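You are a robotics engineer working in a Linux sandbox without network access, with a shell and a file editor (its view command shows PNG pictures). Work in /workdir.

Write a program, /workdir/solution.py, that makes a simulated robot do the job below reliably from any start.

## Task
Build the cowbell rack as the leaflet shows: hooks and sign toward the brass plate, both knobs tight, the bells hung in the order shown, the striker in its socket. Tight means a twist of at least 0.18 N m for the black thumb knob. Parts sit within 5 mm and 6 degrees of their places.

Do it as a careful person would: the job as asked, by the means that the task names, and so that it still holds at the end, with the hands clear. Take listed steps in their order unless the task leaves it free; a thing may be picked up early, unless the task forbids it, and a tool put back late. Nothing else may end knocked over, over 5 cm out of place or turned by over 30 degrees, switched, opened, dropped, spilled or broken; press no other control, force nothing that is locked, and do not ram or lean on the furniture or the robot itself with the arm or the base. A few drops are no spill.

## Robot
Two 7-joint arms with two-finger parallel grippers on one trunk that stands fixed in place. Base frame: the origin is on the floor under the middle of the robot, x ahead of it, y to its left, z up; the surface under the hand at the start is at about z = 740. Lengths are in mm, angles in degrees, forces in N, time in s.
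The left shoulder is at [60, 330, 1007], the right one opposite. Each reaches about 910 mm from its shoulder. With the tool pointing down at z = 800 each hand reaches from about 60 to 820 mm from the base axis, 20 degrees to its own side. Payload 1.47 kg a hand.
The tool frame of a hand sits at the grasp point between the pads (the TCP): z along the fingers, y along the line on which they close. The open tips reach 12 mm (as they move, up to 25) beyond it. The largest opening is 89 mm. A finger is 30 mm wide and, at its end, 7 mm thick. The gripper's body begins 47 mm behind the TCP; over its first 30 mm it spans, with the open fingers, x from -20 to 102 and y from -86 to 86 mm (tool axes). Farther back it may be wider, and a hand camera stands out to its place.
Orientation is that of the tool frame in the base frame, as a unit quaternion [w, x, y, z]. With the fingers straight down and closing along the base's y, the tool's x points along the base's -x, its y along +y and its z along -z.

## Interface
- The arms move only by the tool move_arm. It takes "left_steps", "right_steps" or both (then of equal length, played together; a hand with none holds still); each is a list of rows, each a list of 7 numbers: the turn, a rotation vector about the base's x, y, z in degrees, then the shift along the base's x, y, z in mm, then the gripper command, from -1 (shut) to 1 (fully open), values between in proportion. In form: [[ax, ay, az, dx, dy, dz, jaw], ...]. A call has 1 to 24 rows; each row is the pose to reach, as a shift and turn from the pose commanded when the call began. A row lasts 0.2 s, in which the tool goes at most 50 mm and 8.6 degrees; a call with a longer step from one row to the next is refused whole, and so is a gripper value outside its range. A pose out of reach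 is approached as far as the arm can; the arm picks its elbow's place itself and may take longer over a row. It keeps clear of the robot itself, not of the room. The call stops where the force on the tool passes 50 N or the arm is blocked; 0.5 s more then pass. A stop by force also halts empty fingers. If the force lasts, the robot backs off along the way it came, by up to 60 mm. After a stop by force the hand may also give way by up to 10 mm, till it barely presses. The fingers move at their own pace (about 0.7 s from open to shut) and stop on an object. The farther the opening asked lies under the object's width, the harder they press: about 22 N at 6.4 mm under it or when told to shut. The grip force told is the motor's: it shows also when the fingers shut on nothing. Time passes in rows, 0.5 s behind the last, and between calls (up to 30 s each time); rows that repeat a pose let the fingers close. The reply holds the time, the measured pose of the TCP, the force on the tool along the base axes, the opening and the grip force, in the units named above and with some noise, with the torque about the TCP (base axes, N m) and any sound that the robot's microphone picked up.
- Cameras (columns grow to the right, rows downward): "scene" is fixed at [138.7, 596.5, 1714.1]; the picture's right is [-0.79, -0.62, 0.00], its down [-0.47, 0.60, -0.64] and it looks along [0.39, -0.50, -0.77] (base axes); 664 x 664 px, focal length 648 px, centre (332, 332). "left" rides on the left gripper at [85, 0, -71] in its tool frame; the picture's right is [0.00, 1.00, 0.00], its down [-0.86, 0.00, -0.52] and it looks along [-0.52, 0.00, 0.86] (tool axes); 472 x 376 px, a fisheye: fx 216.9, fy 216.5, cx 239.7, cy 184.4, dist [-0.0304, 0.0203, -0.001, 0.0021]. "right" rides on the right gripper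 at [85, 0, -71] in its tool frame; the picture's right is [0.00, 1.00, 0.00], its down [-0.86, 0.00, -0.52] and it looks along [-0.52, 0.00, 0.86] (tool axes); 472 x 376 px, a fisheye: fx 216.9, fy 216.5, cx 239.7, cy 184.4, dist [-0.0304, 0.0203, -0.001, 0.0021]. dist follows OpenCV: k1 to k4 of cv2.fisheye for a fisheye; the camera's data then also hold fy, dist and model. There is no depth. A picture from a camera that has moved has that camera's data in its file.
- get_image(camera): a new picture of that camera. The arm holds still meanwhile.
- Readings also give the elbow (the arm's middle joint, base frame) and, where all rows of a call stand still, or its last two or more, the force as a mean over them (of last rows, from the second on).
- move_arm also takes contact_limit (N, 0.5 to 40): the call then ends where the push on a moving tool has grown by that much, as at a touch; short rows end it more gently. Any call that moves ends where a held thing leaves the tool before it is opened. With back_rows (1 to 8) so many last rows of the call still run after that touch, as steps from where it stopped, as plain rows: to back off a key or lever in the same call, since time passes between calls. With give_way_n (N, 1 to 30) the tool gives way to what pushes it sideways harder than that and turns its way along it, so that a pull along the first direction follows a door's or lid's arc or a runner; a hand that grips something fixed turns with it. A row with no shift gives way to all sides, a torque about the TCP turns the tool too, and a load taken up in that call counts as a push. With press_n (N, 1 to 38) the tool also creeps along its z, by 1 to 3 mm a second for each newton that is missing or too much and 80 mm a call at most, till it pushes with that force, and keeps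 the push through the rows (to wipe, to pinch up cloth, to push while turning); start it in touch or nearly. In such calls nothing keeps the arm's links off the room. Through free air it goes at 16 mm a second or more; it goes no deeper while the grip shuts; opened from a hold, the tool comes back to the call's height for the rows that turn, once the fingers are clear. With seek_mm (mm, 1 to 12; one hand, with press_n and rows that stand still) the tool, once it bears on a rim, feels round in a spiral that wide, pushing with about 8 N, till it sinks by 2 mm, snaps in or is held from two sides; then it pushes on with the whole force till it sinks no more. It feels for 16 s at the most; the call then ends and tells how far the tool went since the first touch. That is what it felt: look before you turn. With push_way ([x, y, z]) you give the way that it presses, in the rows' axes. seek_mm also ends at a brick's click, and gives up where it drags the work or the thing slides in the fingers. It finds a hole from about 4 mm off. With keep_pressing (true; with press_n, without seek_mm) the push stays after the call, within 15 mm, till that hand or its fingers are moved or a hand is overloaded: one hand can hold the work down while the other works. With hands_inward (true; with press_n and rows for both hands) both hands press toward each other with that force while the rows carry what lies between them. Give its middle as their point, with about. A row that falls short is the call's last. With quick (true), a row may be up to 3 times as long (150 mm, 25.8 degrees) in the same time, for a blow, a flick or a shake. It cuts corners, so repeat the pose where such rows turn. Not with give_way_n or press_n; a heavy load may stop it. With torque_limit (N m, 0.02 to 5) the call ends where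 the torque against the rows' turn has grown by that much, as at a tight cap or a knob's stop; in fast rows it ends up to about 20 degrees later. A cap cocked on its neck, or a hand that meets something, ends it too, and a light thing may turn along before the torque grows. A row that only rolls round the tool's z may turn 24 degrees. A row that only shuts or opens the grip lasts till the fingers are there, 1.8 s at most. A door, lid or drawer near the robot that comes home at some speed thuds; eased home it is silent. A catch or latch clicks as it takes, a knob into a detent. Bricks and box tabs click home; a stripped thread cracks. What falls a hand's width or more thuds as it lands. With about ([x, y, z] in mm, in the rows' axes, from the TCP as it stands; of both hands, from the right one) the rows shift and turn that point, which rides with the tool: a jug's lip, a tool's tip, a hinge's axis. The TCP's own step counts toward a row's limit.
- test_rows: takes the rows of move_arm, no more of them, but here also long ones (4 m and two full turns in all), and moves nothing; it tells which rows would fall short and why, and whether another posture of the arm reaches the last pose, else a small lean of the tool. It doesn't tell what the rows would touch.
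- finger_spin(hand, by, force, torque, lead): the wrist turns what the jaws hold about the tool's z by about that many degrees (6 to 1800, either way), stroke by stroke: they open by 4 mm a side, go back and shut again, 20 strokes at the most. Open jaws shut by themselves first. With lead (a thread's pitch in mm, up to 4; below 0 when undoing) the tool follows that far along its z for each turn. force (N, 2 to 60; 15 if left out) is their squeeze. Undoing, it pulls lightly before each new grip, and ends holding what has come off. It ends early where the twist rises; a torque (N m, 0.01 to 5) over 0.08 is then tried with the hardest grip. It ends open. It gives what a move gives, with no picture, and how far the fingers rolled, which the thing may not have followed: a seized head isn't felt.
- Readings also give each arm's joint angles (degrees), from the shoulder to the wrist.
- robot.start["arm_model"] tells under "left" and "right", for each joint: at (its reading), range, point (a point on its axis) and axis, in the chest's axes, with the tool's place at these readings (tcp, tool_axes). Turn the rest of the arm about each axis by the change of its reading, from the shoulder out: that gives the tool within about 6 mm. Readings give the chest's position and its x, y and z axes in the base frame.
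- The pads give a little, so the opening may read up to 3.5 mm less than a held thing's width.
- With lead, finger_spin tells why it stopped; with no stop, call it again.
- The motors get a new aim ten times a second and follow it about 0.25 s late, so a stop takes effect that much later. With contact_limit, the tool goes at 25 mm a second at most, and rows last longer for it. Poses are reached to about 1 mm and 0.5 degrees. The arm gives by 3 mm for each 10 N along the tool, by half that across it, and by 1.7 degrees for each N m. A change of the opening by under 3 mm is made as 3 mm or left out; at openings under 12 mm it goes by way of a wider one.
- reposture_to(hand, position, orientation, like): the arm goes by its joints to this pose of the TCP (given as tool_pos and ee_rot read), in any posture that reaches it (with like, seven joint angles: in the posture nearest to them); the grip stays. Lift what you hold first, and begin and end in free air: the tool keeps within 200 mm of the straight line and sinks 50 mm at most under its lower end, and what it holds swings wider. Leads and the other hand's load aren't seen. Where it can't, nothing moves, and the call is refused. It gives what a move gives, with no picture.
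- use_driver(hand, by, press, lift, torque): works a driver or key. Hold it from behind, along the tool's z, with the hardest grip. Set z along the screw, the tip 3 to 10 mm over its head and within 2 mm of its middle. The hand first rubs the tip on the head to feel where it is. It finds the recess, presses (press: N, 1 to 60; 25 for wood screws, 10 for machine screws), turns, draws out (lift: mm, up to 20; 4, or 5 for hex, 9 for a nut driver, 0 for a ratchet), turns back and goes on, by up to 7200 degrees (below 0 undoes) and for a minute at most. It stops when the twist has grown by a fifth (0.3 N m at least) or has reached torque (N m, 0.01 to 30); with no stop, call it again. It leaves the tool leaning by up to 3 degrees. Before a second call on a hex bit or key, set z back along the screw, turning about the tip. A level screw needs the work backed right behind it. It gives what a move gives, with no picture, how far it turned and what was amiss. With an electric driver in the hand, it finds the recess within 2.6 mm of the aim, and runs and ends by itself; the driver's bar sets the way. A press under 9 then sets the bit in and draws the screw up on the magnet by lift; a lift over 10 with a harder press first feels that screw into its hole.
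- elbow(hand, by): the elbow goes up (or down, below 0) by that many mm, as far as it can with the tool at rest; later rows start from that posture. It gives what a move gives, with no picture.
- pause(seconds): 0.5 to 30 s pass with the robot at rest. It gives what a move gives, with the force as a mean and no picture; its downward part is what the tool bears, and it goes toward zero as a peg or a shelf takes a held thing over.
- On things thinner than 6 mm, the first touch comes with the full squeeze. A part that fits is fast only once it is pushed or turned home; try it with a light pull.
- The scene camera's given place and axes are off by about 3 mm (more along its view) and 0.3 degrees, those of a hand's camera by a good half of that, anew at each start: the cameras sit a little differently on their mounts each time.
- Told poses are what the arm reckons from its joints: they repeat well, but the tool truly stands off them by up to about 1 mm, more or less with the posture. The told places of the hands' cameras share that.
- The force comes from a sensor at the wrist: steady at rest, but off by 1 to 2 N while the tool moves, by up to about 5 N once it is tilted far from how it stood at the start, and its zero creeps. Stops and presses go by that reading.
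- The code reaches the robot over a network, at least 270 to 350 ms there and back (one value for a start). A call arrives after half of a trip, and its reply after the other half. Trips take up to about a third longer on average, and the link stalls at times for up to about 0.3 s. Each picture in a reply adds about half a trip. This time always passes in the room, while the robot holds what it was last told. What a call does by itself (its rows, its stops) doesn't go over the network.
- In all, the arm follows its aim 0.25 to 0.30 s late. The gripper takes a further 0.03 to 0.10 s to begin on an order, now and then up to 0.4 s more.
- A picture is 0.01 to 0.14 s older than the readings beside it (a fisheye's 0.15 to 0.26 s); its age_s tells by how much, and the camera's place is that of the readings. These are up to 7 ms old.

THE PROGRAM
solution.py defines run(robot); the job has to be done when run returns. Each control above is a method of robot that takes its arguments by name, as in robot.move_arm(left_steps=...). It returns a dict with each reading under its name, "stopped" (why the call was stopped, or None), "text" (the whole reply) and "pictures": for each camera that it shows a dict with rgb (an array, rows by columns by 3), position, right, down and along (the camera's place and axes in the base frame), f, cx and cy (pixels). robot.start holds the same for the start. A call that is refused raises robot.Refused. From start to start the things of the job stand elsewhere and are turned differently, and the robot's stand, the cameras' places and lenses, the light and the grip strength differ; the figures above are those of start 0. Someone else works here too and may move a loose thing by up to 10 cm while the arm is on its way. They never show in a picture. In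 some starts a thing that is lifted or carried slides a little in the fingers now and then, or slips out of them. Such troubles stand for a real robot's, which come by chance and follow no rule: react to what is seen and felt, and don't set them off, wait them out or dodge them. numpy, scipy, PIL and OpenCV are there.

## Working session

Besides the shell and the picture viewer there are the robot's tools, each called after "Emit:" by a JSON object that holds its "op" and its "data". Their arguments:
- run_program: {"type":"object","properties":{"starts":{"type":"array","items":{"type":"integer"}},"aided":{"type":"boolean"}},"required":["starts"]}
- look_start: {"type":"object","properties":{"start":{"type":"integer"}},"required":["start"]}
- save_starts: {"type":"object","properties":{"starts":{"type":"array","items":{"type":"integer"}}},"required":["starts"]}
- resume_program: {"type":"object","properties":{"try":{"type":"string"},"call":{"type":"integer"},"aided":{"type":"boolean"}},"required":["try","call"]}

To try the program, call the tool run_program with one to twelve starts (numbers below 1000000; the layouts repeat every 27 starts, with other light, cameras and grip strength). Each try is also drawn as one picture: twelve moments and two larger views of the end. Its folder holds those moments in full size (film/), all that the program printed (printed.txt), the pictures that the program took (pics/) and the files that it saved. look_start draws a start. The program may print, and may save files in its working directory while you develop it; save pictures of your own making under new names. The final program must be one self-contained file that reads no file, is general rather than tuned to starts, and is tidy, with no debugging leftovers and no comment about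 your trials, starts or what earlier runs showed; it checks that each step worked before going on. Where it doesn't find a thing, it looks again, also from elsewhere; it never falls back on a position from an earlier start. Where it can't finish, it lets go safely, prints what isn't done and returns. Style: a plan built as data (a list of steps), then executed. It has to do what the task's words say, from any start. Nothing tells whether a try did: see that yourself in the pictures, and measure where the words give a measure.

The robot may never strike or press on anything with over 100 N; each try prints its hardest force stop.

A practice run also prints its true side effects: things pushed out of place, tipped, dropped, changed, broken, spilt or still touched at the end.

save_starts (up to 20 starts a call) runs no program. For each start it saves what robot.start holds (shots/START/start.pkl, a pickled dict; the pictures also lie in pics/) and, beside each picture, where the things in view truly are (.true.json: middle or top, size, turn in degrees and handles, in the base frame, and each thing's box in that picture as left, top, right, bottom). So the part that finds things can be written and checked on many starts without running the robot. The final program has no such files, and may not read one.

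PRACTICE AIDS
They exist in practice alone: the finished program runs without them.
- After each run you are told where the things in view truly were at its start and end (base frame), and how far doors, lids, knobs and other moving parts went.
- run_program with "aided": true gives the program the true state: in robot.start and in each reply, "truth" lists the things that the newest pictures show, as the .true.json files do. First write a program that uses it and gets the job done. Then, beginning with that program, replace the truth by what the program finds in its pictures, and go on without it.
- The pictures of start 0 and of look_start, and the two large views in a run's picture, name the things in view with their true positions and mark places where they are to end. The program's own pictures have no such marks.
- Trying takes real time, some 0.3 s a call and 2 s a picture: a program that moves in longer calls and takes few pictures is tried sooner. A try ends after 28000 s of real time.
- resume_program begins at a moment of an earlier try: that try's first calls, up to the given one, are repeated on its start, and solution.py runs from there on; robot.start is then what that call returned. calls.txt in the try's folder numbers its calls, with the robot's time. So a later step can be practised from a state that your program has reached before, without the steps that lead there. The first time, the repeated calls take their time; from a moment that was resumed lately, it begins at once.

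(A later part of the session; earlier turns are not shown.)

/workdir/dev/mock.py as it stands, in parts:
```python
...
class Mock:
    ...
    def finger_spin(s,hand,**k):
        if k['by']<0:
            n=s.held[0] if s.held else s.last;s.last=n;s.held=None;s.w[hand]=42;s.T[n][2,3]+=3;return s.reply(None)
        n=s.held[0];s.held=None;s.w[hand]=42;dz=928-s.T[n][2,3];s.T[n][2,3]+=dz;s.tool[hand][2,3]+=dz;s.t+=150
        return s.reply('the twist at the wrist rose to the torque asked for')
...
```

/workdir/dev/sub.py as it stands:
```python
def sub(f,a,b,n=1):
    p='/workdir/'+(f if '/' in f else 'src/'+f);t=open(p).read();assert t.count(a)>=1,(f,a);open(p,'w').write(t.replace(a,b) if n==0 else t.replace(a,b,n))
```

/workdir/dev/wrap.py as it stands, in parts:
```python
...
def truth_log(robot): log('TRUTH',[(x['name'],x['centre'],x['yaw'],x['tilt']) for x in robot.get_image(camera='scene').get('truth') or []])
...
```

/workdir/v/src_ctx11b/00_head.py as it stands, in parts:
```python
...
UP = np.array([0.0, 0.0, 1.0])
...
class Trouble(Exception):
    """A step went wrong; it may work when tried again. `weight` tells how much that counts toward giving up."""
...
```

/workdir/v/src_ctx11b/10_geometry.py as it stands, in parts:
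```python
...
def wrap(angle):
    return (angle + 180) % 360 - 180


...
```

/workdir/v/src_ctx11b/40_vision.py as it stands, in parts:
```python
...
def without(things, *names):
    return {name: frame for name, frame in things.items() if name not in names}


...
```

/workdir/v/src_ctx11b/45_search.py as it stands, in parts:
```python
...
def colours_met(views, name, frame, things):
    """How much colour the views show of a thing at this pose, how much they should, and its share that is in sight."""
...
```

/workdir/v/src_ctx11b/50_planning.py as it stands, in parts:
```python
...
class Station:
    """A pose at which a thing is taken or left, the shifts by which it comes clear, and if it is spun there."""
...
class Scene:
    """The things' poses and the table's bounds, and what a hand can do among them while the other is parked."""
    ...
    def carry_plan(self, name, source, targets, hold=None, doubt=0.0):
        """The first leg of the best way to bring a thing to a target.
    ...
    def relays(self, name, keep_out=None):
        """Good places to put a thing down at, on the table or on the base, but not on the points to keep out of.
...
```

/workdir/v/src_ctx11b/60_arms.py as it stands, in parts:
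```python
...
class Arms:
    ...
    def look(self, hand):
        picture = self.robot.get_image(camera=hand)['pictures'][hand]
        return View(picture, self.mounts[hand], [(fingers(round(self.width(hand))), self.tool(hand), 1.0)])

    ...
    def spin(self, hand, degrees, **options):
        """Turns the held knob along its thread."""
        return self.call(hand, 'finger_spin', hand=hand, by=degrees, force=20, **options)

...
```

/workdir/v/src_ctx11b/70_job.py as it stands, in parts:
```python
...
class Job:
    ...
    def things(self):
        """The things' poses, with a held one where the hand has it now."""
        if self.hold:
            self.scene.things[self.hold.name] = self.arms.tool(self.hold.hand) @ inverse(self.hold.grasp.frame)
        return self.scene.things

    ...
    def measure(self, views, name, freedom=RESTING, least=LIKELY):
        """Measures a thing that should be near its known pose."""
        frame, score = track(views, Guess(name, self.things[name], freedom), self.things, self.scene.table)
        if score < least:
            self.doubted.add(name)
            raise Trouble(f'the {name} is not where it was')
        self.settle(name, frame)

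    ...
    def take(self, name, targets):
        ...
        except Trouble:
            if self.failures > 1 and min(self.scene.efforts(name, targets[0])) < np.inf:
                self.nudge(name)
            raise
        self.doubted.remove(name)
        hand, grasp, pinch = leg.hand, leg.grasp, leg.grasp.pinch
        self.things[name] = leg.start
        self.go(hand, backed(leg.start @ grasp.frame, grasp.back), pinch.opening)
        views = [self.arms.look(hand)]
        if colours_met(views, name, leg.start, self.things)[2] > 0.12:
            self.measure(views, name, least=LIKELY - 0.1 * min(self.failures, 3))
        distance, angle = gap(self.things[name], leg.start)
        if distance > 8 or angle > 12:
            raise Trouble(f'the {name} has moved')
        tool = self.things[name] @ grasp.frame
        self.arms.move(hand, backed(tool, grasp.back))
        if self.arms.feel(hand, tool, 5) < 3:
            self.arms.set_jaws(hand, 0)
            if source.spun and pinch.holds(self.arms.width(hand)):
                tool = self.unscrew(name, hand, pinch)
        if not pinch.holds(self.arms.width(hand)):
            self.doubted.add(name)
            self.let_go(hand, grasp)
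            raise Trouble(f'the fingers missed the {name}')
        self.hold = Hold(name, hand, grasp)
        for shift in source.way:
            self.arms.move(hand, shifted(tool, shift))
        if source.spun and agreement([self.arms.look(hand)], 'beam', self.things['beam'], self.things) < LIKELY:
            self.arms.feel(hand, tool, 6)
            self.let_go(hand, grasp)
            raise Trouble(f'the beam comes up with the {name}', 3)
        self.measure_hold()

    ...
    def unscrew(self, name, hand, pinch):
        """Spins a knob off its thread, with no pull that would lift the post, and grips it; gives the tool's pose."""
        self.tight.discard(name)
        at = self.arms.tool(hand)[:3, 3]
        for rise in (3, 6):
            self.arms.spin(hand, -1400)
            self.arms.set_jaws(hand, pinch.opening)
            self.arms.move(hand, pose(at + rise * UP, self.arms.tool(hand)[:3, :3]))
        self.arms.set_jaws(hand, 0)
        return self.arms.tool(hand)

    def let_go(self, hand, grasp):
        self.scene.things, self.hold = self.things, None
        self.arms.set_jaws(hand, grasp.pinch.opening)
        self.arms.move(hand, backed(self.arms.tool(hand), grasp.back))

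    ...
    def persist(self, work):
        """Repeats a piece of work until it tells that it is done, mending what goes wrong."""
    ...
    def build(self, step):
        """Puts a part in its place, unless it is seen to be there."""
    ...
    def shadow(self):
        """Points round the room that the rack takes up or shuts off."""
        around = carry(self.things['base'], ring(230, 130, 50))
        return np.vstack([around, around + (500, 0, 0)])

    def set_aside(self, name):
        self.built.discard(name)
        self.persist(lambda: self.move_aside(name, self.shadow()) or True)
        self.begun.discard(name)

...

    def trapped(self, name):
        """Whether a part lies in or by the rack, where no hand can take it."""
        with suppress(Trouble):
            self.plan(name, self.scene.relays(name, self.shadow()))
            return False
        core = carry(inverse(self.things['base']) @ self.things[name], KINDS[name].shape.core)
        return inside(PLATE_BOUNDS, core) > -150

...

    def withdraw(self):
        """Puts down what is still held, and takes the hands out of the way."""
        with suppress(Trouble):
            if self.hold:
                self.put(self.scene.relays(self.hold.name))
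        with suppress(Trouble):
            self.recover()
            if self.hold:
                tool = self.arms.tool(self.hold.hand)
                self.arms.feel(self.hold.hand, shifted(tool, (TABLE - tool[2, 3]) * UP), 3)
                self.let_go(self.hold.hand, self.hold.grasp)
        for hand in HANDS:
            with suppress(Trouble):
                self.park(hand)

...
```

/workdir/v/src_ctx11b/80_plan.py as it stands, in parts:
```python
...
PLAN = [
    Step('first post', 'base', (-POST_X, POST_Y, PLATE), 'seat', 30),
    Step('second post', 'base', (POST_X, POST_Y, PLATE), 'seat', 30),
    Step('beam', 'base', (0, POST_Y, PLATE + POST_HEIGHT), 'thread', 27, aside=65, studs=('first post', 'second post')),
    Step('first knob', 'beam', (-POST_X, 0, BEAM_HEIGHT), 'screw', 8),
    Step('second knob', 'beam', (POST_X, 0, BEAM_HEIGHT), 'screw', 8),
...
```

```bash
cd /workdir; cat src/50_planning.py; cat dev/wrap.py
```

```text
# ---------------------------------------------------------------------------------------------------- planning

PARK = {hand: pose((330, 450 * SIDE[hand], 1070), tool_axes(0)) for hand in HANDS}
WAY_HEIGHT, RELAY_COST = TABLE + 95, 130.0
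STANCE_SCALE = np.array([1, 1, 1, 2.5, 3, 3])

# Where on the pads a pinch may lie, along the tool's x and z, and what that costs.
PAD_SPOTS = ((0, 10, 0), (0, 18.5, 8), (-7, 18.5, 25), (7, 18.5, 25), (-9, 21, 60), (9, 21, 60),
             (-3.5, 21, 90), (3.5, 21, 90))


@dataclass(eq=False)
class Grasp:
    """A way to hold a thing: the tool's pose in its frame, how far the fingers must back off to clear it, and
    the least room that the hand needs beside other things."""
    frame: np.ndarray
    pinch: Pinch
    back: float
    cost: float = 0.0
    room: float = 2.0

    @property
    def centred(self):
        """Whether the tool's axis is the thing's."""
        return length(self.frame[:2, 3]) < 2 and self.frame[2, 2] < -0.998


@dataclass(eq=False)
class Hold:
    name: str
    hand: str
    grasp: Grasp

    @property
    def boxes(self):
        """The held thing's boxes in the tool's frame."""
        return boxes_of([(KINDS[self.name].shape, inverse(self.grasp.frame))])


@dataclass(eq=False)
class Station:
    """A pose at which a thing is taken or left, the shifts by which it comes clear, and if it is spun there."""
    frame: np.ndarray
    way: np.ndarray
    cost: float = 0.0
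    spun: bool = False


@dataclass(eq=False)
class Leg:
    """One carry, between poses of the thing that are twins of the stations'."""
    hand: str
    grasp: Grasp
    start: np.ndarray
    end: np.ndarray
    target: Station


@lru_cache(maxsize=None)
def grasps_of(kind, awkward=False):
    """The ways to hold a thing: the easy ones, or all of them with the jaws barely open."""
    grasps, boxes = [], kind.shape.boxes
    for pinch in (replace(pinch, play=6) if awkward else pinch for pinch in kind.pinches):
        options = []
        for side, angle, (aside, depth, cost) in product((1, -1), range(0, 360, 10), PAD_SPOTS):
            y = side * np.eye(3)[pinch.axis]
            z = turn(angle * y) @ np.roll(y, 1)
            frame = pose(pinch.centre, np.c_[np.cross(y, z), y, z]) @ pose((-aside, 0, -depth))
            points = carry(inverse(frame), kind.shape.edges[0])
            back = 37 - points[abs(points[:, 0]) < 28, 2].min(initial=0)
            options.append(Grasp(frame, pinch, back, pinch.cost + cost))
        frames, halves = gripper(pinch.opening, pinch.width + 6).boxes
        room = clearance((np.array([grasp.frame for grasp in options])[:, None] @ frames, halves), boxes)
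        grasps += [grasp for grasp, free in zip(options, room > 2.5) if free and grasp.back < 125]
    return [grasp for grasp in grasps if awkward or max(grasp.pinch.cost, grasp.cost - grasp.pinch.cost) < 90]


def cheapest_chain(costs, grasp_costs, station_costs, targets):
    """The cheapest carries from the first station to a target, as (from, to, grasp), and their cost."""
    best, chains = np.r_[0, np.full(len(costs) - 1, np.inf)], [[]] * len(costs)
    for _ in range(5):
        taken = best[:, None] + costs
        origins, totals = taken.argmin(0), taken.min(0) + grasp_costs + costs + station_costs[:, None]
        chains = [chains[origins[g]] + [(origins[g], to, g)] if totals[to, g] < best[to] else chains[to]
                  for to, g in enumerate(totals.argmin(1))]
        best = np.minimum(best, totals.min(1))
    end = 1 + np.argmin(best[1:1 + targets])
    return chains[end], best[end]


class Scene:
    """The things' poses and the table's bounds, and what a hand can do among them while the other is parked."""

    def __init__(self, things, table):
        self.things, self.table, self.dead_ends = things, table, []
        self.random = np.random.default_rng(0)

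    def obstacles(self, hand, *leave_out):
        middle, (depth, width) = self.table.mean(0), np.ptp(self.table, axis=0) / 2
        room = [box(None, depth + 10, width + 10, TABLE - 60, TABLE, middle)]
        room += [box(None, depth + 150, 50, TABLE, TABLE + 300, middle + (0, side * (width + 80))) for side in (-1, 1)]
        room += [box(None, 90, 90, TABLE, TABLE + 300, shoulder(arm)) for arm in HANDS]
        things = [(KINDS[name].shape, frame) for name, frame in without(self.things, *leave_out).items()]
        frames, halves = boxes_of([(Shape(room), np.eye(4)), *things])
        idle = HANDS[hand == 'left']
        arm, arm_halves = Postures(idle, PARK[idle][None]).boxes(gripper(FULL_OPENING))
        return np.concatenate([frames, arm[0]]), np.concatenate([halves, arm_halves + 25])

    def grasp_costs(self, hand, name, grasps, station, check=True):
        """What each grasp costs at a station, with the twin that suits it best; `check` looks for collisions too."""
        tools = (station.frame @ KINDS[name].twins)[:, None] @ np.array([grasp.frame for grasp in grasps])
        costs = np.full(tools.shape[:2], np.inf)
        suited = [not station.spun or grasp.centred for grasp in grasps]
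        twin, index = np.nonzero((-tools[..., 2, 2] > np.cos(np.radians(MOST_LEAN))) & suited)
        tools, (backs, needs) = tools[twin, index], np.array([(grasp.back, grasp.room) for grasp in grasps])[index].T
        stops = np.stack([tools, backed(tools, backs), *(shifted(tools, shift) for shift in station.way)])
        postures = Postures(hand, stops.reshape(-1, 4, 4))
        slack = postures.slack()
        strain = np.where(slack > -7, postures.strain() + 20 * (2 - slack).clip(0), np.inf)
        strain = strain.reshape(stops.shape[:2]).max(0)
        for dead_end in (tool for arm, tool in self.dead_ends if arm == hand):
            strain += 150 * np.any(length(((stops - dead_end) @ np.diag([60, 60, 60, 1])), (-2, -1)) < 40, 0)
        obstacles = self.obstacles(hand, name) if check else None
        for pinch in {grasp.pinch for grasp in grasps} if check else ():
            chosen = np.isfinite(strain) & np.array([grasp.pinch is pinch for grasp in grasps])[index]
            shape = gripper(pinch.opening, pinch.width)
            room = clearance(Postures(hand, stops[:, chosen].reshape(-1, 4, 4)).boxes(shape), obstacles, 14)
            room = room.reshape(len(stops), -1).min(0)
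            overhead = clearance(Postures(hand, shifted(stops[1, chosen], 45 * UP)).boxes(shape), obstacles, 14)
            strain[chosen] += np.where(room > needs[chosen], 2.5 * (14 - room) + 3 * (14 - overhead), np.inf)
        costs[twin, index] = strain
        return costs.min(0), costs.argmin(0)

    def efforts(self, name, station, check=True):
        """What it costs each hand, the nearer one first, to hold a thing at a station in the best way."""
        grasps = grasps_of(KINDS[name])
        for hand in sorted(HANDS, key=lambda hand: -SIDE[hand] * station.frame[1, 3]):
            yield np.min(self.grasp_costs(hand, name, grasps, station, check)[0] + [grasp.cost for grasp in grasps])

    def stages(self):
        """Each step with its station, and the scene as it will be when the step begins."""
        things = dict(self.things)
        for step in PLAN:
            station = step.station(things)
            yield step, station, Scene(dict(things), self.table)
            things[step.part] = station.frame

    def carry_plan(self, name, source, targets, hold=None, doubt=0.0):
        """The first leg of the best way to bring a thing to a target.

        `hold` tells how it is held, if it is; `doubt` shuffles the choice after a failure.
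        """
        for awkward in (False, True):
            leg = self.first_leg(name, grasps_of(KINDS[name], awkward), source, targets, hold, doubt)
            if leg:
                return leg
        raise Trouble(f'no hand can bring the {name} to its place')

    def first_leg(self, name, grasps, source, targets, hold, doubt):
        """The cheapest way with these grasps, if need be by putting the thing down in between, begins so."""
        kind, grasps = KINDS[name], grasps + ([hold.grasp] if hold else [])
        own = np.tile([grasp.cost for grasp in grasps], 2) + self.random.uniform(0, doubt, 2 * len(grasps))
        stations, known, checked = [source, *targets], {}, set()
        if hold:
            for arm, hand in enumerate(HANDS):
                held = (np.arange(len(grasps)) == len(grasps) - 1) & (hand == hold.hand)
                known[0, arm] = np.where(held, 0, np.inf), np.zeros(len(grasps), int)
            checked = set(known)
        for relayed in (False, True):
            stations += self.relays(name) if relayed else []
            for i, arm in product(range(len(stations)), range(2)):
                if (i, arm) not in known:
                    known[i, arm] = self.grasp_costs(HANDS[arm], name, grasps, stations[i], False)
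            extra = np.array([station.cost for station in stations]) + self.random.uniform(0, doubt, len(stations))
            while True:
                costs = np.array([np.r_[known[i, 0][0], known[i, 1][0]] for i in range(len(stations))])
                chain, total = cheapest_chain(costs, own, extra, len(targets))
                unchecked = {(i, g // len(grasps)) for *ends, g in chain for i in ends} - checked
                for i, arm in unchecked:
                    known[i, arm] = self.grasp_costs(HANDS[arm], name, grasps, stations[i])
                checked |= unchecked
                if not unchecked:
                    break
            if chain and (relayed or total < RELAY_COST + 60):
                arm, g = divmod(chain[0][2], len(grasps))
                ends = [stations[i].frame @ kind.twins[known[i, arm][1][g]] for i in chain[0][:2]]
                return Leg(HANDS[arm], grasps[g], *ends, stations[chain[0][1]])
        return None

    def relays(self, name, keep_out=None):
        """Good places to put a thing down at, on the table or on the base, but not on the points to keep out of.

        What is upright is kept upright.
        """
        kind, cells = KINDS[name], grid(self.table, 5)
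        heights = relief(solids_of(without(self.things, name)) + ([] if keep_out is None else [keep_out]), self.table)
        levels = {TABLE: inside(self.table, cells) > 20}
        if keep_out is None and 'base' in self.things:
            levels[TABLE + PLATE - 0.8] = inside(PLATE_BOUNDS, carry(inverse(self.things['base']), cells)) > 0
        vacant = [free.reshape(heights.shape) & (heights < level + 0.6) for level, free in levels.items()]
        rooms = [5 * cv2.distanceTransform(np.uint8(free), cv2.DIST_L2, 5) for free in vacant]
        spots = np.concatenate([cells[::3] * (1, 1, 0) + level * UP for level in levels])
        far = [(length((spots - shoulder(hand))[:, :2]) - 600).clip(0) for hand in HANDS]
        near = 0.03 * length(spots - self.things[name][:3, 3]) + 0.3 * (450 - spots[:, 0]).clip(0)
        stations = []
        for rest in kind.rests if self.things[name][2, 2] < 0.7 else kind.rests[:1]:
            for yaw in np.arange(0, 360 / kind.folds if abs(rest[2, 2]) > 0.99 else 360, 30 - 15 * (name == 'beam')):
                frame = standing(0, 0, 0, yaw) @ rest
                outline = carry(frame, kind.shape.edges[0][::len(kind.shape.edges[0]) // 60])
                pixels = (cells[::3, None, :2] + outline[:, :2] - self.table[0]) / 5
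                room = np.concatenate([View.pick(image, pixels).min(1) for image in rooms])
                crowded = np.where(room > 12, (55 - room).clip(0), np.inf)
                for best in {np.argmin(crowded + near + 0.4 * reach) for reach in (*far, sum(far))}:
                    if np.isfinite(crowded[best]):
                        stations.append(Station(shifted(frame, spots[best]), 30 * UP[None], RELAY_COST + crowded[best]))
        return stations

    def route(self, hand, start, goal, opening, hold=None):
        """Stances by way of which the tool goes from one pose to another.

        It goes up first, keeps clear of everything, and keeps a load within the table's edge.
        """
        obstacles, shape, load = self.obstacles(hand, hold and hold.name), gripper(opening), hold and hold.boxes
        ends = np.array([stance_of(hand, start), stance_of(hand, goal)])

        def margins(stances):
            postures = Postures(hand, tools_at(stances))
            frames, halves = boxes = postures.boxes(shape, load)
            height = (frames[..., 2, 3] - dot(abs(frames[..., 2, :3]), halves)).min(1) - WAY_HEIGHT
            return np.c_[clearance(boxes, obstacles), postures.slack(), height, inside(self.table, stances)]

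        def free(stances, room, edge):
            away = (stances[:, None] - ends) * STANCE_SCALE
            gains = length(away)[..., None] * (0.15, 0.05, 0, 0)
            gains[..., 2] = 2 * length(away[..., :2]).clip(35) - 70
            enough = room, 0, 0, edge if hold else -np.inf
            return np.all(margins(stances) >= (at_ends - 2 + gains).min(1).clip(None, enough), 1)

        at_ends = margins(ends)
        raised = [np.r_[end[:3] + rise * UP + inward * unit((shoulder(hand) - end[:3]) * (1, 1, 0)), end[3:]]
                  for end in ends for rise in (35, 70, 120, 190) for inward in (0, 30)]
        for count, spread, *needs in ((30, 0.6, 18, 100), (90, 1.2, 18, 40), (90, 0.4, 8, 0), (120, 1, 5, -np.inf)):
            loose = ends[0] + self.random.uniform(-0.2, 1.2, (6 * count, 1)).clip(0, 1) * (ends[1] - ends[0])
            loose += self.random.normal(size=loose.shape) * spread * np.array([100, 100, 0, 50, 15, 15])
            loose[:, 2] = self.random.uniform(WAY_HEIGHT, 1150, len(loose))
            nodes = np.vstack([raised, loose])
            nodes = np.vstack([ends, nodes[free(nodes, *needs)][:count + len(raised)]])
            lengths, tried = length((nodes[:, None] - nodes) * STANCE_SCALE) + 60, set()
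            while True:
                before = dijkstra(lengths, indices=1, return_predecessors=True)[1]
                path = [0]
                while path[-1] > 1 or len(path) == 1:
                    path.append(before[path[-1]])
                if path[-1] < 0:
                    break
                for a, b in set(zip(path, path[1:])) - tried:
                    tried.add((a, b))
                    if not free(np.linspace(nodes[a], nodes[b], int(lengths[a, b] / 10)), *needs).all():
                        lengths[a, b] = lengths[b, a] = np.inf
                if np.isfinite(lengths[path[:-1], path[1:]]).all():
                    return nodes[path]
        raise Trouble(f'the {hand} hand finds no clear way')

    def vantages(self, point, distance, tools, seen_from, subject, hold):
        """Hands and poses, best first, from which a camera sees a point well and not as it was seen before."""
        leans = [(0, 0, 0), *(turn(way * UP)[:, 0] * lean for way in range(0, 360, 45) for lean in (20, 40))]
        axes = np.array([tool_axes(yaw, lean) for yaw in range(0, 360, 20) for lean in leans])
        sights, options = axes @ CAMERA[:3, 2], []
        for (hand, tool), span in product(tools.items(), (distance, 1.3 * distance, 1.7 * distance)):
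            eyes = point - span * sights
            postures = Postures(hand, pose(eyes - axes @ CAMERA[:3, 3], axes))
            costs = (0.4 * postures.strain() + abs(angle_between(sights, -UP) - 35) + 60 * span / distance
                     + 0.06 * length((postures.tools - tool)[:, :3, 3]) + 0.1 * length(turn_of(axes @ tool[:3, :3].T))
                     + sum(2 * (55 - angle_between(eyes - point, eye - point)).clip(0) for eye in seen_from)
                     + 25 * (gap(tool, PARK[hand])[0] < 5)
                     + 150 * hidden(point, eyes, screens_of(without(self.things, subject, hold and hold.name))))
            fine = (postures.slack() > 8) & (postures.tools[:, 2, 3] > TABLE + 70)
            boxes = postures.boxes(gripper(FULL_OPENING), hold and hold.boxes)
            fine &= clearance(boxes, self.obstacles(hand, hold and hold.name)) >= 25
            options += [(cost, hand, frame) for cost, frame in zip(costs[fine], postures.tools[fine])]
        return [option[1:] for option in sorted(options, key=lambda option: option[0])]
"""Development harness: logs what the program does to log.txt, and saves views."""
import sol,time,pickle,traceback,numpy as np,cv2,functools
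from sol import *
from data import truth_of,draw
np.set_printoptions(suppress=True,precision=1,linewidth=200)
CAP=1500;LOG=None;T0=time.time();JOB=[None];N=[0,0];TRUTH={};REC=[]
def log(*a):
    global LOG
    if LOG is None: LOG=open('log.txt','w')
    print(f'[{N[0]} {time.time()-T0:.0f}s]',*a,file=LOG,flush=True)
def P(F): return f'{F[:3,3]} {turn_of(F)}'
class Spy:
    def __init__(s,r): s.r=r;s.start=r.start;s.Refused=r.Refused
    def __getattr__(s,k):
        def f(**a):
            if N[0]>CAP: raise RuntimeError('cap')
            out=getattr(s.r,k)(**a);N[0]+=1
            if k=='get_image': s.truth=out.get('truth');REC.append(dict(call=N[0],hand=a['camera'],pic=out['pictures'][a['camera']],truth=s.truth));return out
            s.text=out.get('text')
            h=a.get('hand') or ('left' if 'left_steps' in a else 'right');o={k:v for k,v in a.items() if 'steps' not in k and k not in('hand','position','orientation','like')}
            if o or out['stopped'] or out.get('heard') or k!='move_arm':
                log('   ',k,h,o,np.array(out[h+'_tool_pos']),'F',out[h+'_wrist_force'],'T',out.get(h+'_torque'),'w',out[h+'_grip_width'],(out['stopped'] or '')[:150],out.get('heard') or '',{k:v for k,v in out.items() if not k.startswith(('left','right','chest')) and k not in('t','text','stopped','pictures','truth','heard')} or '')
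            return out
        return f
def patch(obj,name,after=None,before=None):
    f=getattr(obj,name)
    @functools.wraps(f)
    def g(*a,**k):
        if before: before(*a,**k)
        r=f(*a,**k)
        if after: after(r,*a,**k)
        return r
    setattr(obj,name,g)
def tr(name,F):
    t=getattr(JOB[0].arms.robot,'truth',None)
    if not t: return ''
    key=name.split()[0] if 'bell' in name else name.split()[-1]
    c=[x for x in t if key in x['name'].split()]
    if not c: return ''
    m=carry(F,KINDS[name].shape.middle);x=min(c,key=lambda x:length(m-x['centre']))
    return f"| truth d{np.array(x['centre'])-m} yaw {x['yaw']} tilt {x['tilt']}"
def looked(v,arms,hand):
    j=JOB[0];REC[-1].update(tool=arms.tool(hand),width=arms.width(hand),mount=v.mount.error.copy(),things=dict(j.things),hold=j.hold and (j.hold.name,j.hold.grasp.frame),table=j.scene.table)
    with open('rec.stream','ab') as f: pickle.dump(REC.pop(),f)
def tracked(r,views,guess,things,table):
    d=r[0]@inverse(guess.frame);log('  track',guess.name,len(views),f'{r[1]:.2f}',P(r[0]),'moved',carry(r[0],guess.shape.middle)-carry(guess.frame,guess.shape.middle),turn_of(d),tr(guess.name,r[0]))
    if N[0]>30: cv2.imwrite(f'o{N[0]:03d}_{guess.name.replace(" ","_")}.jpg',np.hstack([draw(v,{**things,guess.name:r[0]},1.5,only=[guess.name]) for v in views[-2:]])[...,::-1])
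patch(sol.Arms,'look',looked);patch(sol,'track',tracked)
patch(sol,'search',lambda r,v,n,*a:log('  search',n,len(v),f'{r[1]:.2f}',P(r[0]),tr(n,r[0])))
patch(sol.Job,'__init__',lambda r,j,rb:JOB.__setitem__(0,j))
patch(sol.Scene,'carry_plan',lambda l,s,n,src,tg,hold=None,doubt=0:log(' plan',n,'held' if hold else '',l.hand,'pinch',l.grasp.pinch.centre,'from',stance_of(l.hand,l.start@l.grasp.frame),'to',stance_of(l.hand,l.end@l.grasp.frame),'' if l.target in tg else 'RELAY'))
patch(sol,'stroke',lambda r,*a:log(' stroke',r[0],stance_of(r[0],r[1]),(r[2]-r[1])[:2,3]))
patch(sol,'slide_goal',lambda r,*a:log('slide',P(r[0]),'->',P(r[-1])))
patch(sol.Job,'build',before=lambda j,s:log('STEP',s.part));patch(sol.Job,'review',before=lambda j:log('STEP review'));patch(sol.Job,'move_aside',before=lambda j,n,k:log('ASIDE',n))
patch(sol.Job,'find',before=lambda j,n:log(' FIND',n))
patch(sol.Arms,'straighten',before=lambda a,h:log(' straighten',h,a.readings[h+'_joint angles']))
patch(sol.Job,'misfit',lambda r,j,s:log(' misfit',s.part,f'{r:.2f}',P(inverse(j.things[s.bearer])@j.things[s.part])))
def held(r,j,step=None):
    n=j.hold.name;log('  hold',n,tr(n,j.things[n]),*((step.bearer,tr(step.bearer,j.things[step.bearer])) if step else ()),'mount',j.arms.mounts[j.hold.hand].error*[1,1,1,10,10,10])
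patch(sol.Job,'measure_hold',held)
VIEWS=[None]
patch(sol,'fit',before=lambda v,*a,**k:VIEWS.__setitem__(0,v))
def inspected(r,j,s,v):
    n=s.part;VIEWS[0]=v;log('  inspect',n,r,f'{agreement(VIEWS[0],n,j.things[n],j.things):.2f}',tr(n,j.things[n]))
    cv2.imwrite(f'i{N[0]:03d}_{n.replace(" ","_")}.jpg',np.hstack([draw(v,j.things,1.5,only=[n,s.bearer]) for v in VIEWS[0][-2:]])[...,::-1])
patch(sol.Job,'bears_out',inspected)
patch(sol.Trouble,'__init__',lambda r,e,*a:log('TROUBLE',*a,[ (np.array(JOB[0].arms.readings[h+'_tool_pos']),JOB[0].arms.readings[h+'_joint angles'],JOB[0].arms.width(h)) for h in HANDS if not JOB[0].arms.parked(h)],(getattr(JOB[0].arms.robot,'text','') or '')[:300].replace('\n',' ') if 'short' in a[0] else ''))
_route=sol.Scene.route
def route(s,*a):
    try: return _route(s,*a)
    except Trouble:
        pickle.dump((dict(s.things),s.table,a),open(f'route{N[0]}.pkl','wb'));raise
sol.Scene.route=route
def run(robot,fn=None):
    try: (fn or sol.run)(Spy(robot))
    except Exception: log(traceback.format_exc());print('CRASH')
    log('END',JOB[0].built,'t',JOB[0].arms.readings['t'])
_cp=sol.Scene.carry_plan
def cp(s,*a):
    try: return _cp(s,*a)
    except Trouble:
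        pickle.dump((dict(s.things),s.table,a[:3]),open(f'plan{N[0]}.pkl','wb'));raise
sol.Scene.carry_plan=cp
def run_extra(robot):
    """The job, then a forced second placing of one part (to practise the mending)."""
    def fn(spy):
        sol.run(spy);j=JOB[0];log('MAIN DONE',len(j.built),'t',j.arms.readings['t'])
        log('TRUTH',[(x['name'],x['centre'],x['yaw'],x['tilt']) for x in robot.get_image(camera='scene').get('truth') or []])
        if len(j.built)==11 and N[0]<520:
            s=PLAN[[6,7,8,9,5,7,3,8][int(sum(robot.start['left_tool_pos'])*10)%8]];log('EXTRA',s.part);j.built.discard(s.part)
            j.persist(lambda:j.bring(s.part,[s.station(j.things)],s));j.build(s);j.withdraw()
    run(robot,fn)
patch(sol,'shove',lambda r,s,n:log(' shove',n,r[0],stance_of(r[0],r[1][2]),(r[1][3]-r[1][2])[:2,3],'lift',round((r[1][1]-r[1][2])[2,3])))
sol.print=lambda *a:log('PRINT',*a)
def stress(robot,choose):
    """Lets parts fall on purpose on their way to the rack, to practise the recovery."""
    seed=int(sum(robot.start['left_tool_pos'])*10);rng=np.random.default_rng(seed);todo=choose(rng);log('WILL DROP',todo)
    _put,_travel=sol.Job.put,sol.Job.travel
    def travel(j,hand,goal,opening):
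        n=j.hold and j.hold.name;step=next((s for s in PLAN if s.part==n),None)
        if n in todo and n in j.begun and length((goal@inverse(j.hold.grasp.frame)-step.station(j.things).frame)[:3,3])<110:
            f=todo.pop(n);nodes=j.scene.route(hand,j.arms.tool(hand),goal,max(round(j.arms.width(hand)),4),j.hold)
            d=np.r_[0,np.cumsum(length(np.diff(nodes[:,:3],axis=0))+5)];k=min(np.searchsorted(d,f*d[-1]),len(d)-1)
            j.arms.travel(hand,[*nodes[:k],nodes[k-1]+(nodes[k]-nodes[k-1])*(f*d[-1]-d[k-1])/(d[k]-d[k-1])])
            log('DROP',n,P(j.things[n]),'inbase',(inverse(j.things['base'])@j.things[n])[:3,3])
            try: j.arms.set_jaws(hand,j.hold.grasp.pinch.opening)
            except Trouble: pass
            j.arms.move(hand,shifted(j.arms.tool(hand),8*UP))
            raise Trouble('forced drop')
        return _travel(j,hand,goal,opening)
    sol.Job.travel=travel
    def fn(spy):
        job=sol.Job(spy);job.survey();job.draw_base_near();job.fetch_early()
        while True:
            try: sol.carry_out(job);break
            except Trouble:
                step=next(s for s in PLAN if s.part not in job.built);log('GIVEUP',step.part);job.withdraw();job.doubted.discard(step.part)
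                if PLAN.index(step)<3: break
                PLAN.remove(step)
        job.withdraw();log('TRUTH',[(x['name'],x['centre'],x['yaw'],x['tilt']) for x in robot.get_image(camera='scene').get('truth') or []])
    run(robot,fn)
def run_stress(robot):
    global CAP;CAP=950
    names=[s.part for s in PLAN]
    stress(robot,lambda r:{n:r.uniform(.35,1) for n in (names[[0,1,2,2][r.integers(4)]],[names[r.integers(3,5)],'sign'][r.integers(2)],names[r.integers(6,10)],'striker')})
class Abort(Exception): pass
def truth_log(robot): log('TRUTH',[(x['name'],x['centre'],x['yaw'],x['tilt']) for x in robot.get_image(camera='scene').get('truth') or []])
def run_undo(robot):
    def fn(spy):
        job=sol.Job(spy);job.survey();job.draw_base_near();job.fetch_early()
        for step in PLAN[:5]: job.build(step)
        truth_log(robot);job.trapped=lambda name:'beam' in job.built
        job.dig_out('white bell');truth_log(robot);job.build(PLAN[2]);job.build(PLAN[3]);job.withdraw();truth_log(robot)
    run(robot,fn)
def run_many(robot):
    """No knobs; most parts are let fall once, somewhere on their way."""
    global CAP;CAP=1000
    PLAN[:]=[s for s in PLAN if 'knob' not in s.part];names=[s.part for s in PLAN];T=[0,0]
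    rng=np.random.default_rng(int(sum(robot.start['left_tool_pos'])*10));skip=names[rng.integers(2)]
    todo={n:rng.uniform(.05,1) for n in names if n!=skip};log('WILL DROP',{n:round(f,2) for n,f in todo.items()})
    _travel,_find,_build=sol.Job.travel,sol.Job.find,sol.Job.build
    def travel(j,hand,goal,opening):
        n=j.hold and j.hold.name;step=next((s for s in PLAN if s.part==n),None)
        if T[0] and N[0]>T[0]+330 and not j.hold: T[0]=0;raise Abort('too long')
        if n in todo and n in j.begun and length((goal@inverse(j.hold.grasp.frame)-step.station(j.things).frame)[:3,3])<110:
            f=todo.pop(n);nodes=j.scene.route(hand,j.arms.tool(hand),goal,max(round(j.arms.width(hand)),4),j.hold)
            d=np.r_[0,np.cumsum(length(np.diff(nodes[:,:3],axis=0))+5)];k=min(np.searchsorted(d,f*d[-1]),len(d)-1)
            j.arms.travel(hand,[*nodes[:k],nodes[k-1]+(nodes[k]-nodes[k-1])*(f*d[-1]-d[k-1])/(d[k]-d[k-1])])
            log('DROP',n,P(j.things[n]),'inbase',(inverse(j.things['base'])@j.things[n])[:3,3]);T[0]=N[0]
            try: j.arms.set_jaws(hand,j.hold.grasp.pinch.opening)
            except Trouble: pass
            j.arms.move(hand,shifted(j.arms.tool(hand),8*UP))
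            raise Trouble('forced drop')
        return _travel(j,hand,goal,opening)
    def find(j,n):
        try: return _find(j,n)
        except Trouble: T[0]=0;raise Abort('not found '+n)
    def build(j,s): _build(j,s);T[0]=0;log('BUILT',s.part)
    sol.Job.travel,sol.Job.find,sol.Job.build=travel,find,build
    def fn(spy):
        job=sol.Job(spy);job.survey();job.draw_base_near();job.fetch_early()
        while True:
            try: sol.carry_out(job);break
            except (Trouble,Abort) as e:
                step=next(s for s in PLAN if s.part not in job.built);log('GIVEUP',step.part,e);T[0]=0;job.withdraw();truth_log(robot);job.doubted.discard(step.part)
                if step.fixing in('thread',) or 'post' in step.part: break
                PLAN.remove(step)
        job.withdraw();truth_log(robot)
    run(robot,fn)
def run_mix(robot):
    (run_undo if not os.path.exists('/tmp/undo_taken') and not open('/tmp/undo_taken','w').close() else run_many)(robot)
import os
```

```bash
cd /workdir; ls runs | tail -12; grep -n "finger_spin\|TROUBLE\|STEP\|ASIDE\|TRUTH" runs/027_start141/log.txt | cut -c1-330 | head -70
```

```text
025_start127
025_start129
026_start130
026_start131
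026_start132
026_start133
026_start134
026_start135
027_start137
027_start138
027_start139
027_start141
19:[27 288s] STEP first post
33:[50 525s] STEP second post
45:[73 676s] STEP beam
61:[97 827s] STEP first knob
70:[113 1224s]     finger_spin left {'by': 1080, 'force': 20, 'lead': 1.0, 'torque': 0.25} [604.9 295.4 959.3] F [0.2, -0.4, -0.1] T [0.06, 0.04, -0.01] w 42.0   {'fingers rolled': 1080.0, 'strokes': 7}
71:[114 1551s]     finger_spin left {'by': 1080, 'force': 20, 'lead': 1.0, 'torque': 0.25} [605.2 296.2 956.9] F [0.0, -0.5, -0.2] T [0.07, 0.0, -0.01] w 42.0   {'fingers rolled': 890.0, 'strokes': 6}
72:[115 1690s]     finger_spin left {'by': 1080, 'force': 20, 'lead': 1.0, 'torque': 0.25} [605.2 295.9 956. ] F [0.2, -0.5, -0.2] T [0.08, 0.04, -0.01] w 41.6 the twist at the wrist rose to the torque asked for  {'fingers rolled': 208.0, 'strokes': 4}
76:[122 1722s] STEP second knob
86:[138 2071s]     finger_spin left {'by': 1080, 'force': 20, 'lead': 1.0, 'torque': 0.25} [613.8 -40.1 958.4] F [0.1, -0.6, -0.1] T [0.09, 0.02, -0.01] w 42.0   {'fingers rolled': 1080.0, 'strokes': 7}
87:[139 2310s]     finger_spin left {'by': 1080, 'force': 20, 'lead': 1.0, 'torque': 0.25} [613.4 -38.8 955.8] F [0.1, -1.0, -0.1] T [0.14, 0.04, -0.01] w 41.6   {'fingers rolled': 890.0, 'strokes': 6}
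88:[140 2455s]     finger_spin left {'by': 1080, 'force': 20, 'lead': 1.0, 'torque': 0.25} [613.9 -39.9 955.9] F [0.3, -1.0, 0.0] T [0.13, 0.06, -0.01] w 41.6 the twist at the wrist rose to the torque asked for  {'fingers rolled': 184.0, 'strokes': 4}
92:[146 2490s] TRUTH [('slate rack base', [587.0, 128.0, 765.0], -88.0, 0), ('oak post', [605.0, 296.0, 848.0], -90.0, 0), ('oak post', [614.0, -40.0, 848.0], -90.0, 0), ('hook beam', [589.0, 127.0, 923.0], -88.0, 0), ('supper sign', [585.0, 496.0, 765.0], -40.0, 0), ('red cowbell', [533.0, -205.0, 782.0], -32.0, 0), ('yellow co
93:[146 2490s] ASIDE second knob
99:[155 2852s]     finger_spin right {'by': -1400, 'force': 20} [613.3 -40.1 959. ] F [-0.1, -0.6, 0.4] T [0.08, 0.02, 0.02] w 42.8   {'fingers rolled': -890.0, 'strokes': 8}
100:[158 3265s]     finger_spin right {'by': -1400, 'force': 20} [612.7 -40.5 962.8] F [-0.2, -0.6, 0.2] T [0.08, 0.0, 0.01] w 41.6   {'fingers rolled': -900.0, 'strokes': 6}
102:[169 3384s] TROUBLE the beam comes up with the second knob 3 [(array([ 614.6,  -42.8, 1015.3]), [3.3, 35.3, 38.3, 66.9, -21.1, 83.3, -165.4], 45.6)] 
104:[169 3384s] ASIDE second knob
108:[177 3509s] TROUBLE the fingers missed the second knob [(array([ 618.2,  -47.4, 1016.3]), [21.0, 30.6, 9.1, 67.8, -5.2, 80.5, 6.5], 46.0)] 
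114:[191 3682s] ASIDE second knob
118:[198 4056s]     finger_spin right {'by': -1400, 'force': 20} [609.1 -52.9 958.3] F [-0.5, -0.8, 0.2] T [0.1, -0.06, 0.02] w 42.0   {'fingers rolled': -1050.0, 'strokes': 7}
119:[201 4397s]     finger_spin right {'by': -1400, 'force': 20} [608.1 -53.2 960.2] F [-0.4, -0.9, 0.1] T [0.12, -0.04, 0.01] w 42.0   {'fingers rolled': -900.0, 'strokes': 6}
121:[209 4446s] TROUBLE the beam comes up with the second knob 3 [(array([606.3, -56.9, 998.3]), [0.1, 31.5, 37.5, 75.3, -18.3, 78.4, -161.3], 45.6)] 
123:[209 4446s] ASIDE second knob
132:[225 4589s] ASIDE first knob
135:[231 4634s] TROUBLE the first knob has moved [(array([605. , 295.7, 992.8]), [11.8, 14.0, -9.3, 95.3, 2.5, 70.9, 3.7], 46.0)] 
137:[231 4634s] ASIDE first knob
141:[237 4980s]     finger_spin left {'by': -1400, 'force': 20} [608.4 283.5 957.2] F [-0.1, -1.1, 0.0] T [0.16, -0.01, -0.02] w 42.0   {'fingers rolled': -469.0, 'strokes': 10}
142:[240 5229s]     finger_spin left {'by': -1400, 'force': 20} [607.1 283.1 961.6] F [0.0, -1.5, 0.0] T [0.22, 0.0, -0.02] w 42.0   {'fingers rolled': -880.0, 'strokes': 6}
144:[248 5263s] TROUBLE the beam comes up with the first knob 3 [(array([606.8, 284.5, 997. ]), [45.2, 18.6, -47.8, 95.2, 15.5, 71.6, 175.5], 46.0)] 
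146:[248 5263s] ASIDE first knob
148:[251 5277s] TROUBLE the left arm fell short [(array([606. , 283.6, 995.9]), [52.7, 86.6, -122.9, 89.1, 88.0, 122.9, 175.1], 46.0)] t: 1271.4 left_tool_pos: [606.0, 283.6, 995.9] left_ee_rot: [0.003, -0.281, 0.96, -0.01] left_wrist_force: [-0.1, -1.3, 0.0] left_torque: [0.19, 0.0, -0.02] left_grip_width: 46.0 left_grasp_force
150:[251 5277s] ASIDE first knob
152:[254 5288s] TROUBLE the left arm fell short [(array([602. , 284.4, 994.6]), [52.7, 87.8, -123.9, 89.9, 88.3, 123.9, 175.6], 46.0)] t: 1276.8 left_tool_pos: [602.0, 284.4, 994.6] left_ee_rot: [0.003, -0.29, 0.957, -0.006] left_wrist_force: [-0.4, -1.3, -0.1] left_torque: [0.21, -0.05, -0.02] left_grip_width: 46.0 left_grasp_f
157:[261 5509s]     finger_spin left {'by': -1400, 'force': 20} [608.8 284.7 963.7] F [0.0, -1.5, -0.3] T [0.21, 0.0, -0.02] w 41.6   {'fingers rolled': -960.0, 'strokes': 6}
158:[264 5723s]     finger_spin left {'by': -1400, 'force': 20} [607.2 283.6 966.7] F [0.1, -1.5, -0.2] T [0.22, 0.02, -0.02] w 41.6   {'fingers rolled': -900.0, 'strokes': 6}
160:[271 5763s] TROUBLE the beam comes up with the first knob 3 [(array([ 606.5,  284. , 1002.8]), [14.7, 13.3, -11.5, 95.1, 3.5, 70.7, 154.3], 46.0)] 
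```

```bash
cd /workdir; cat > /tmp/e.py <<'EOF'
import sys; sys.path.insert(0,'dev')
from sub import sub
f='src/70_job.py'
sub(f,'''        for rise in (3, 6):
            self.arms.spin(hand, -1400)
''','''        for rise in (2, 4, 6, 6):
            self.arms.spin(hand, -900)
''')
sub(f,'''        views = [self.arms.look(hand)]
        if colours_met(views, name, leg.start''','''        views = [self.arms.look(hand)]
        if source.spun:
            self.measure(views, 'beam')
        if colours_met(views, name, leg.start''')
sub(f,'''            self.let_go(hand, grasp)
            raise Trouble(f'the beam comes up''','''            self.let_go(hand, grasp)
            self.doubted |= {'base', name}
            raise Trouble(f'the beam comes up''')
s=open(f).read()
a=s.index('    def trapped(self, name):');b=s.index('    def withdraw(self):')
s=s[:a]+'''    def within_reach(self, name, gone):
        """Whether a hand could take a part away from where it lies, were some other things gone."""
        scene = Scene(without(self.things, *gone), self.scene.table)
        with suppress(Trouble):
            scene.carry_plan(name, Station(self.things[name], 30 * UP[None]), scene.relays(name, self.shadow()))
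            return True
        return False

    def dig_out(self, name):
        """If the rack shuts a part in, takes it down, last part first, as far as need be, and sets the part aside."""
        self.persist(lambda: True)
        parts = [step.part for step in reversed(PLAN) if step.part in self.built and step.fixing != 'seat']
        count = next((count for count in range(len(parts) + 1) if self.within_reach(name, parts[:count])), 0)
        for part in [*parts[:count], name] if count else ():
            self.set_aside(part)

'''+s[b:]
open(f,'w').write(s)
sub('dev/mock.py','s.T[n][2,3]+=3;return','s.T[n][2,3]+=1.5;return')
sub('dev/wrap.py','''        for step in PLAN[:5]: job.build(step)
        truth_log(robot);job.trapped=lambda name:'beam' in job.built
        job.dig_out('white bell');truth_log(robot);job.build(PLAN[2]);job.build(PLAN[3]);job.withdraw();truth_log(robot)''','''        for step in PLAN[:4]: job.build(step)
        truth_log(robot);job.within_reach=lambda name,gone:'beam' in gone
        job.dig_out('white bell');truth_log(robot);job.build(PLAN[2]);job.withdraw();truth_log(robot)''')
EOF
python /tmp/e.py; python build.py; cat dev/t_mix.py; cat dev/par.sh; tail -25 dev/mock.py | cut -c1-260
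```

```text
2172 lines
from mock import *
W.truth_log=lambda r:None
for a in sys.argv[1:]:
    n=int(a[1:]);d=f'/workdir/mock/x{a}';os.system(f'rm -rf {d};mkdir -p {d}');os.chdir(d);m=Mock(n);m.start['left_tool_pos']=list(m.start['left_tool_pos'])
    (W.run_undo if a[0]=='u' else W.run_many)(m);print(a,os.popen('grep -E "GIVEUP|BUILT|PRINT|END|Error" log.txt | cut -c1-110').read())
#!/bin/bash
# usage: par.sh script a b c ... : splits the arguments over two processes
s=$1; shift; n=$(( ($#+1)/2 )); export OMP_NUM_THREADS=1 OPENBLAS_NUM_THREADS=1
python $s "${@:1:$n}" > /tmp/a.txt 2>&1 & python $s "${@:$((n+1))}" > /tmp/b.txt 2>&1; wait; cat /tmp/a.txt /tmp/b.txt
                m=min((m for m in s.T if KINDS[m].pinches),key=lambda m:clearance(P.boxes(gripper(0)),boxes_of([(KINDS[m].shape,s.T[m])]))[0])
                s.T[m]=shifted(s.T[m],(s.tool[h]-old)[:3,3]*(1,1,0));s.T[m]=settle(KINDS[m],s.T[m],s.T['base'])
            else:
                c=clearance(P.boxes(gripper(max(4,round(s.w[h])))),boxes_of([(KINDS[m].shape,f) for m,f in without(s.T,s.held and s.held[0]).items()]))[0]
                if c<-3.5: W.log('MOCK collision',round(c,1),s.tool[h][:3,3])
        if s.held and s.held[1]==h:
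            if want>s.w[h]:
                n=s.held[0];s.held=None;s.w[h]=want
                if carry(s.T[n],KINDS[n].shape.corners)[:,2].min()<745: s.T[n]=settle(KINDS[n],s.T[n],s.T['base'])
        elif want<1 and s.w[h]>3:
            s.w[h]=0
            for n,F in s.T.items():
                for p in KINDS[n].pinches:
                    c=carry(inverse(s.tool[h])@F,p.centre)
                    if abs(c[0])<14 and abs(c[1])<9 and -5<c[2]<25 and not s.held and ((abs(F[:3,2]@s.tool[h][:3,1])>.75)==(p.axis==2) if KINDS[n].folds>2 else abs(F[:3,p.axis]@s.tool[h][:3,1])>.9):
                        y=s.tool[h][:3,1];ax=F[:3,p.axis] if KINDS[n].folds<=2 or p.axis==2 else unit(y-F[:3,2]*(y@F[:3,2]));C=pose(carry(F,p.centre));F=C@pose(axes=turn(swing(ax*np.sign(ax@y),y)))@inverse(C)@F
                        s.T[n]=shifted(F,-c[1]*s.tool[h][:3,1]);s.held=(n,h,inverse(s.tool[h])@s.T[n]);s.w[h]=p.width-1
        else: s.w[h]=want
        return s.reply(stop)
if __name__=='__main__':
    for a in sys.argv[1:]:
        d=f'/workdir/mock/{a.replace(" ","_")}';os.system(f'rm -rf {d};mkdir -p {d}');os.chdir(d);W.LOG=None;W.N[0]=0;W.REC.clear();t0=W.T0=time.time()
        p=a.replace('_',' ').split(':');m=Mock(int(p[0]),*p[1:]);W.run(m);t=open('log.txt').read();os.remove('rec.stream')
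        print(a,len(W.JOB[0].built),'calls',W.N[0],'sim',round(m.t),'cpu',round(time.time()-t0),'MB',__import__('resource').getrusage(0).ru_maxrss//1000,{k:t.count(k) for k in('TROUBLE','RELAY','FIND','stroke','MOCK','ASIDE','shove') if k in t},flush=True)
        if 0: print('   mount err',[np.r_[(e:=inverse(m.mount[h])@twist(W.JOB[0].arms.mounts[h].error))[:3,3],turn_of(e)*10].round(1) for h in HANDS])
```

```bash
cd /workdir; time dev/par.sh dev/t_mix.py u6 u18; grep -c MOCK mock/xu6/log.txt mock/xu18/log.txt; grep "ASIDE\|STEP" mock/xu6/log.txt
```

```text
u6 [205 98s] END {'second post', 'first post', 'beam'} t 509

u18 [254 109s] END {'second post', 'first post', 'beam'} t 620

mock/xu6/log.txt:0
mock/xu18/log.txt:0
[28 54s] STEP first post
[47 58s] STEP second post
[70 65s] STEP beam
[94 71s] STEP first knob
[116 76s] ASIDE first knob
[144 84s] ASIDE beam
[161 89s] ASIDE white bell
[178 93s] STEP beam
real	1m50.081s
user	3m23.744s
sys	0m1.392s
```

```bash
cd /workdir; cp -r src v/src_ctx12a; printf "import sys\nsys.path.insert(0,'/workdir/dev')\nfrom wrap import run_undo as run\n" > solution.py
```

```text
(no output)
```

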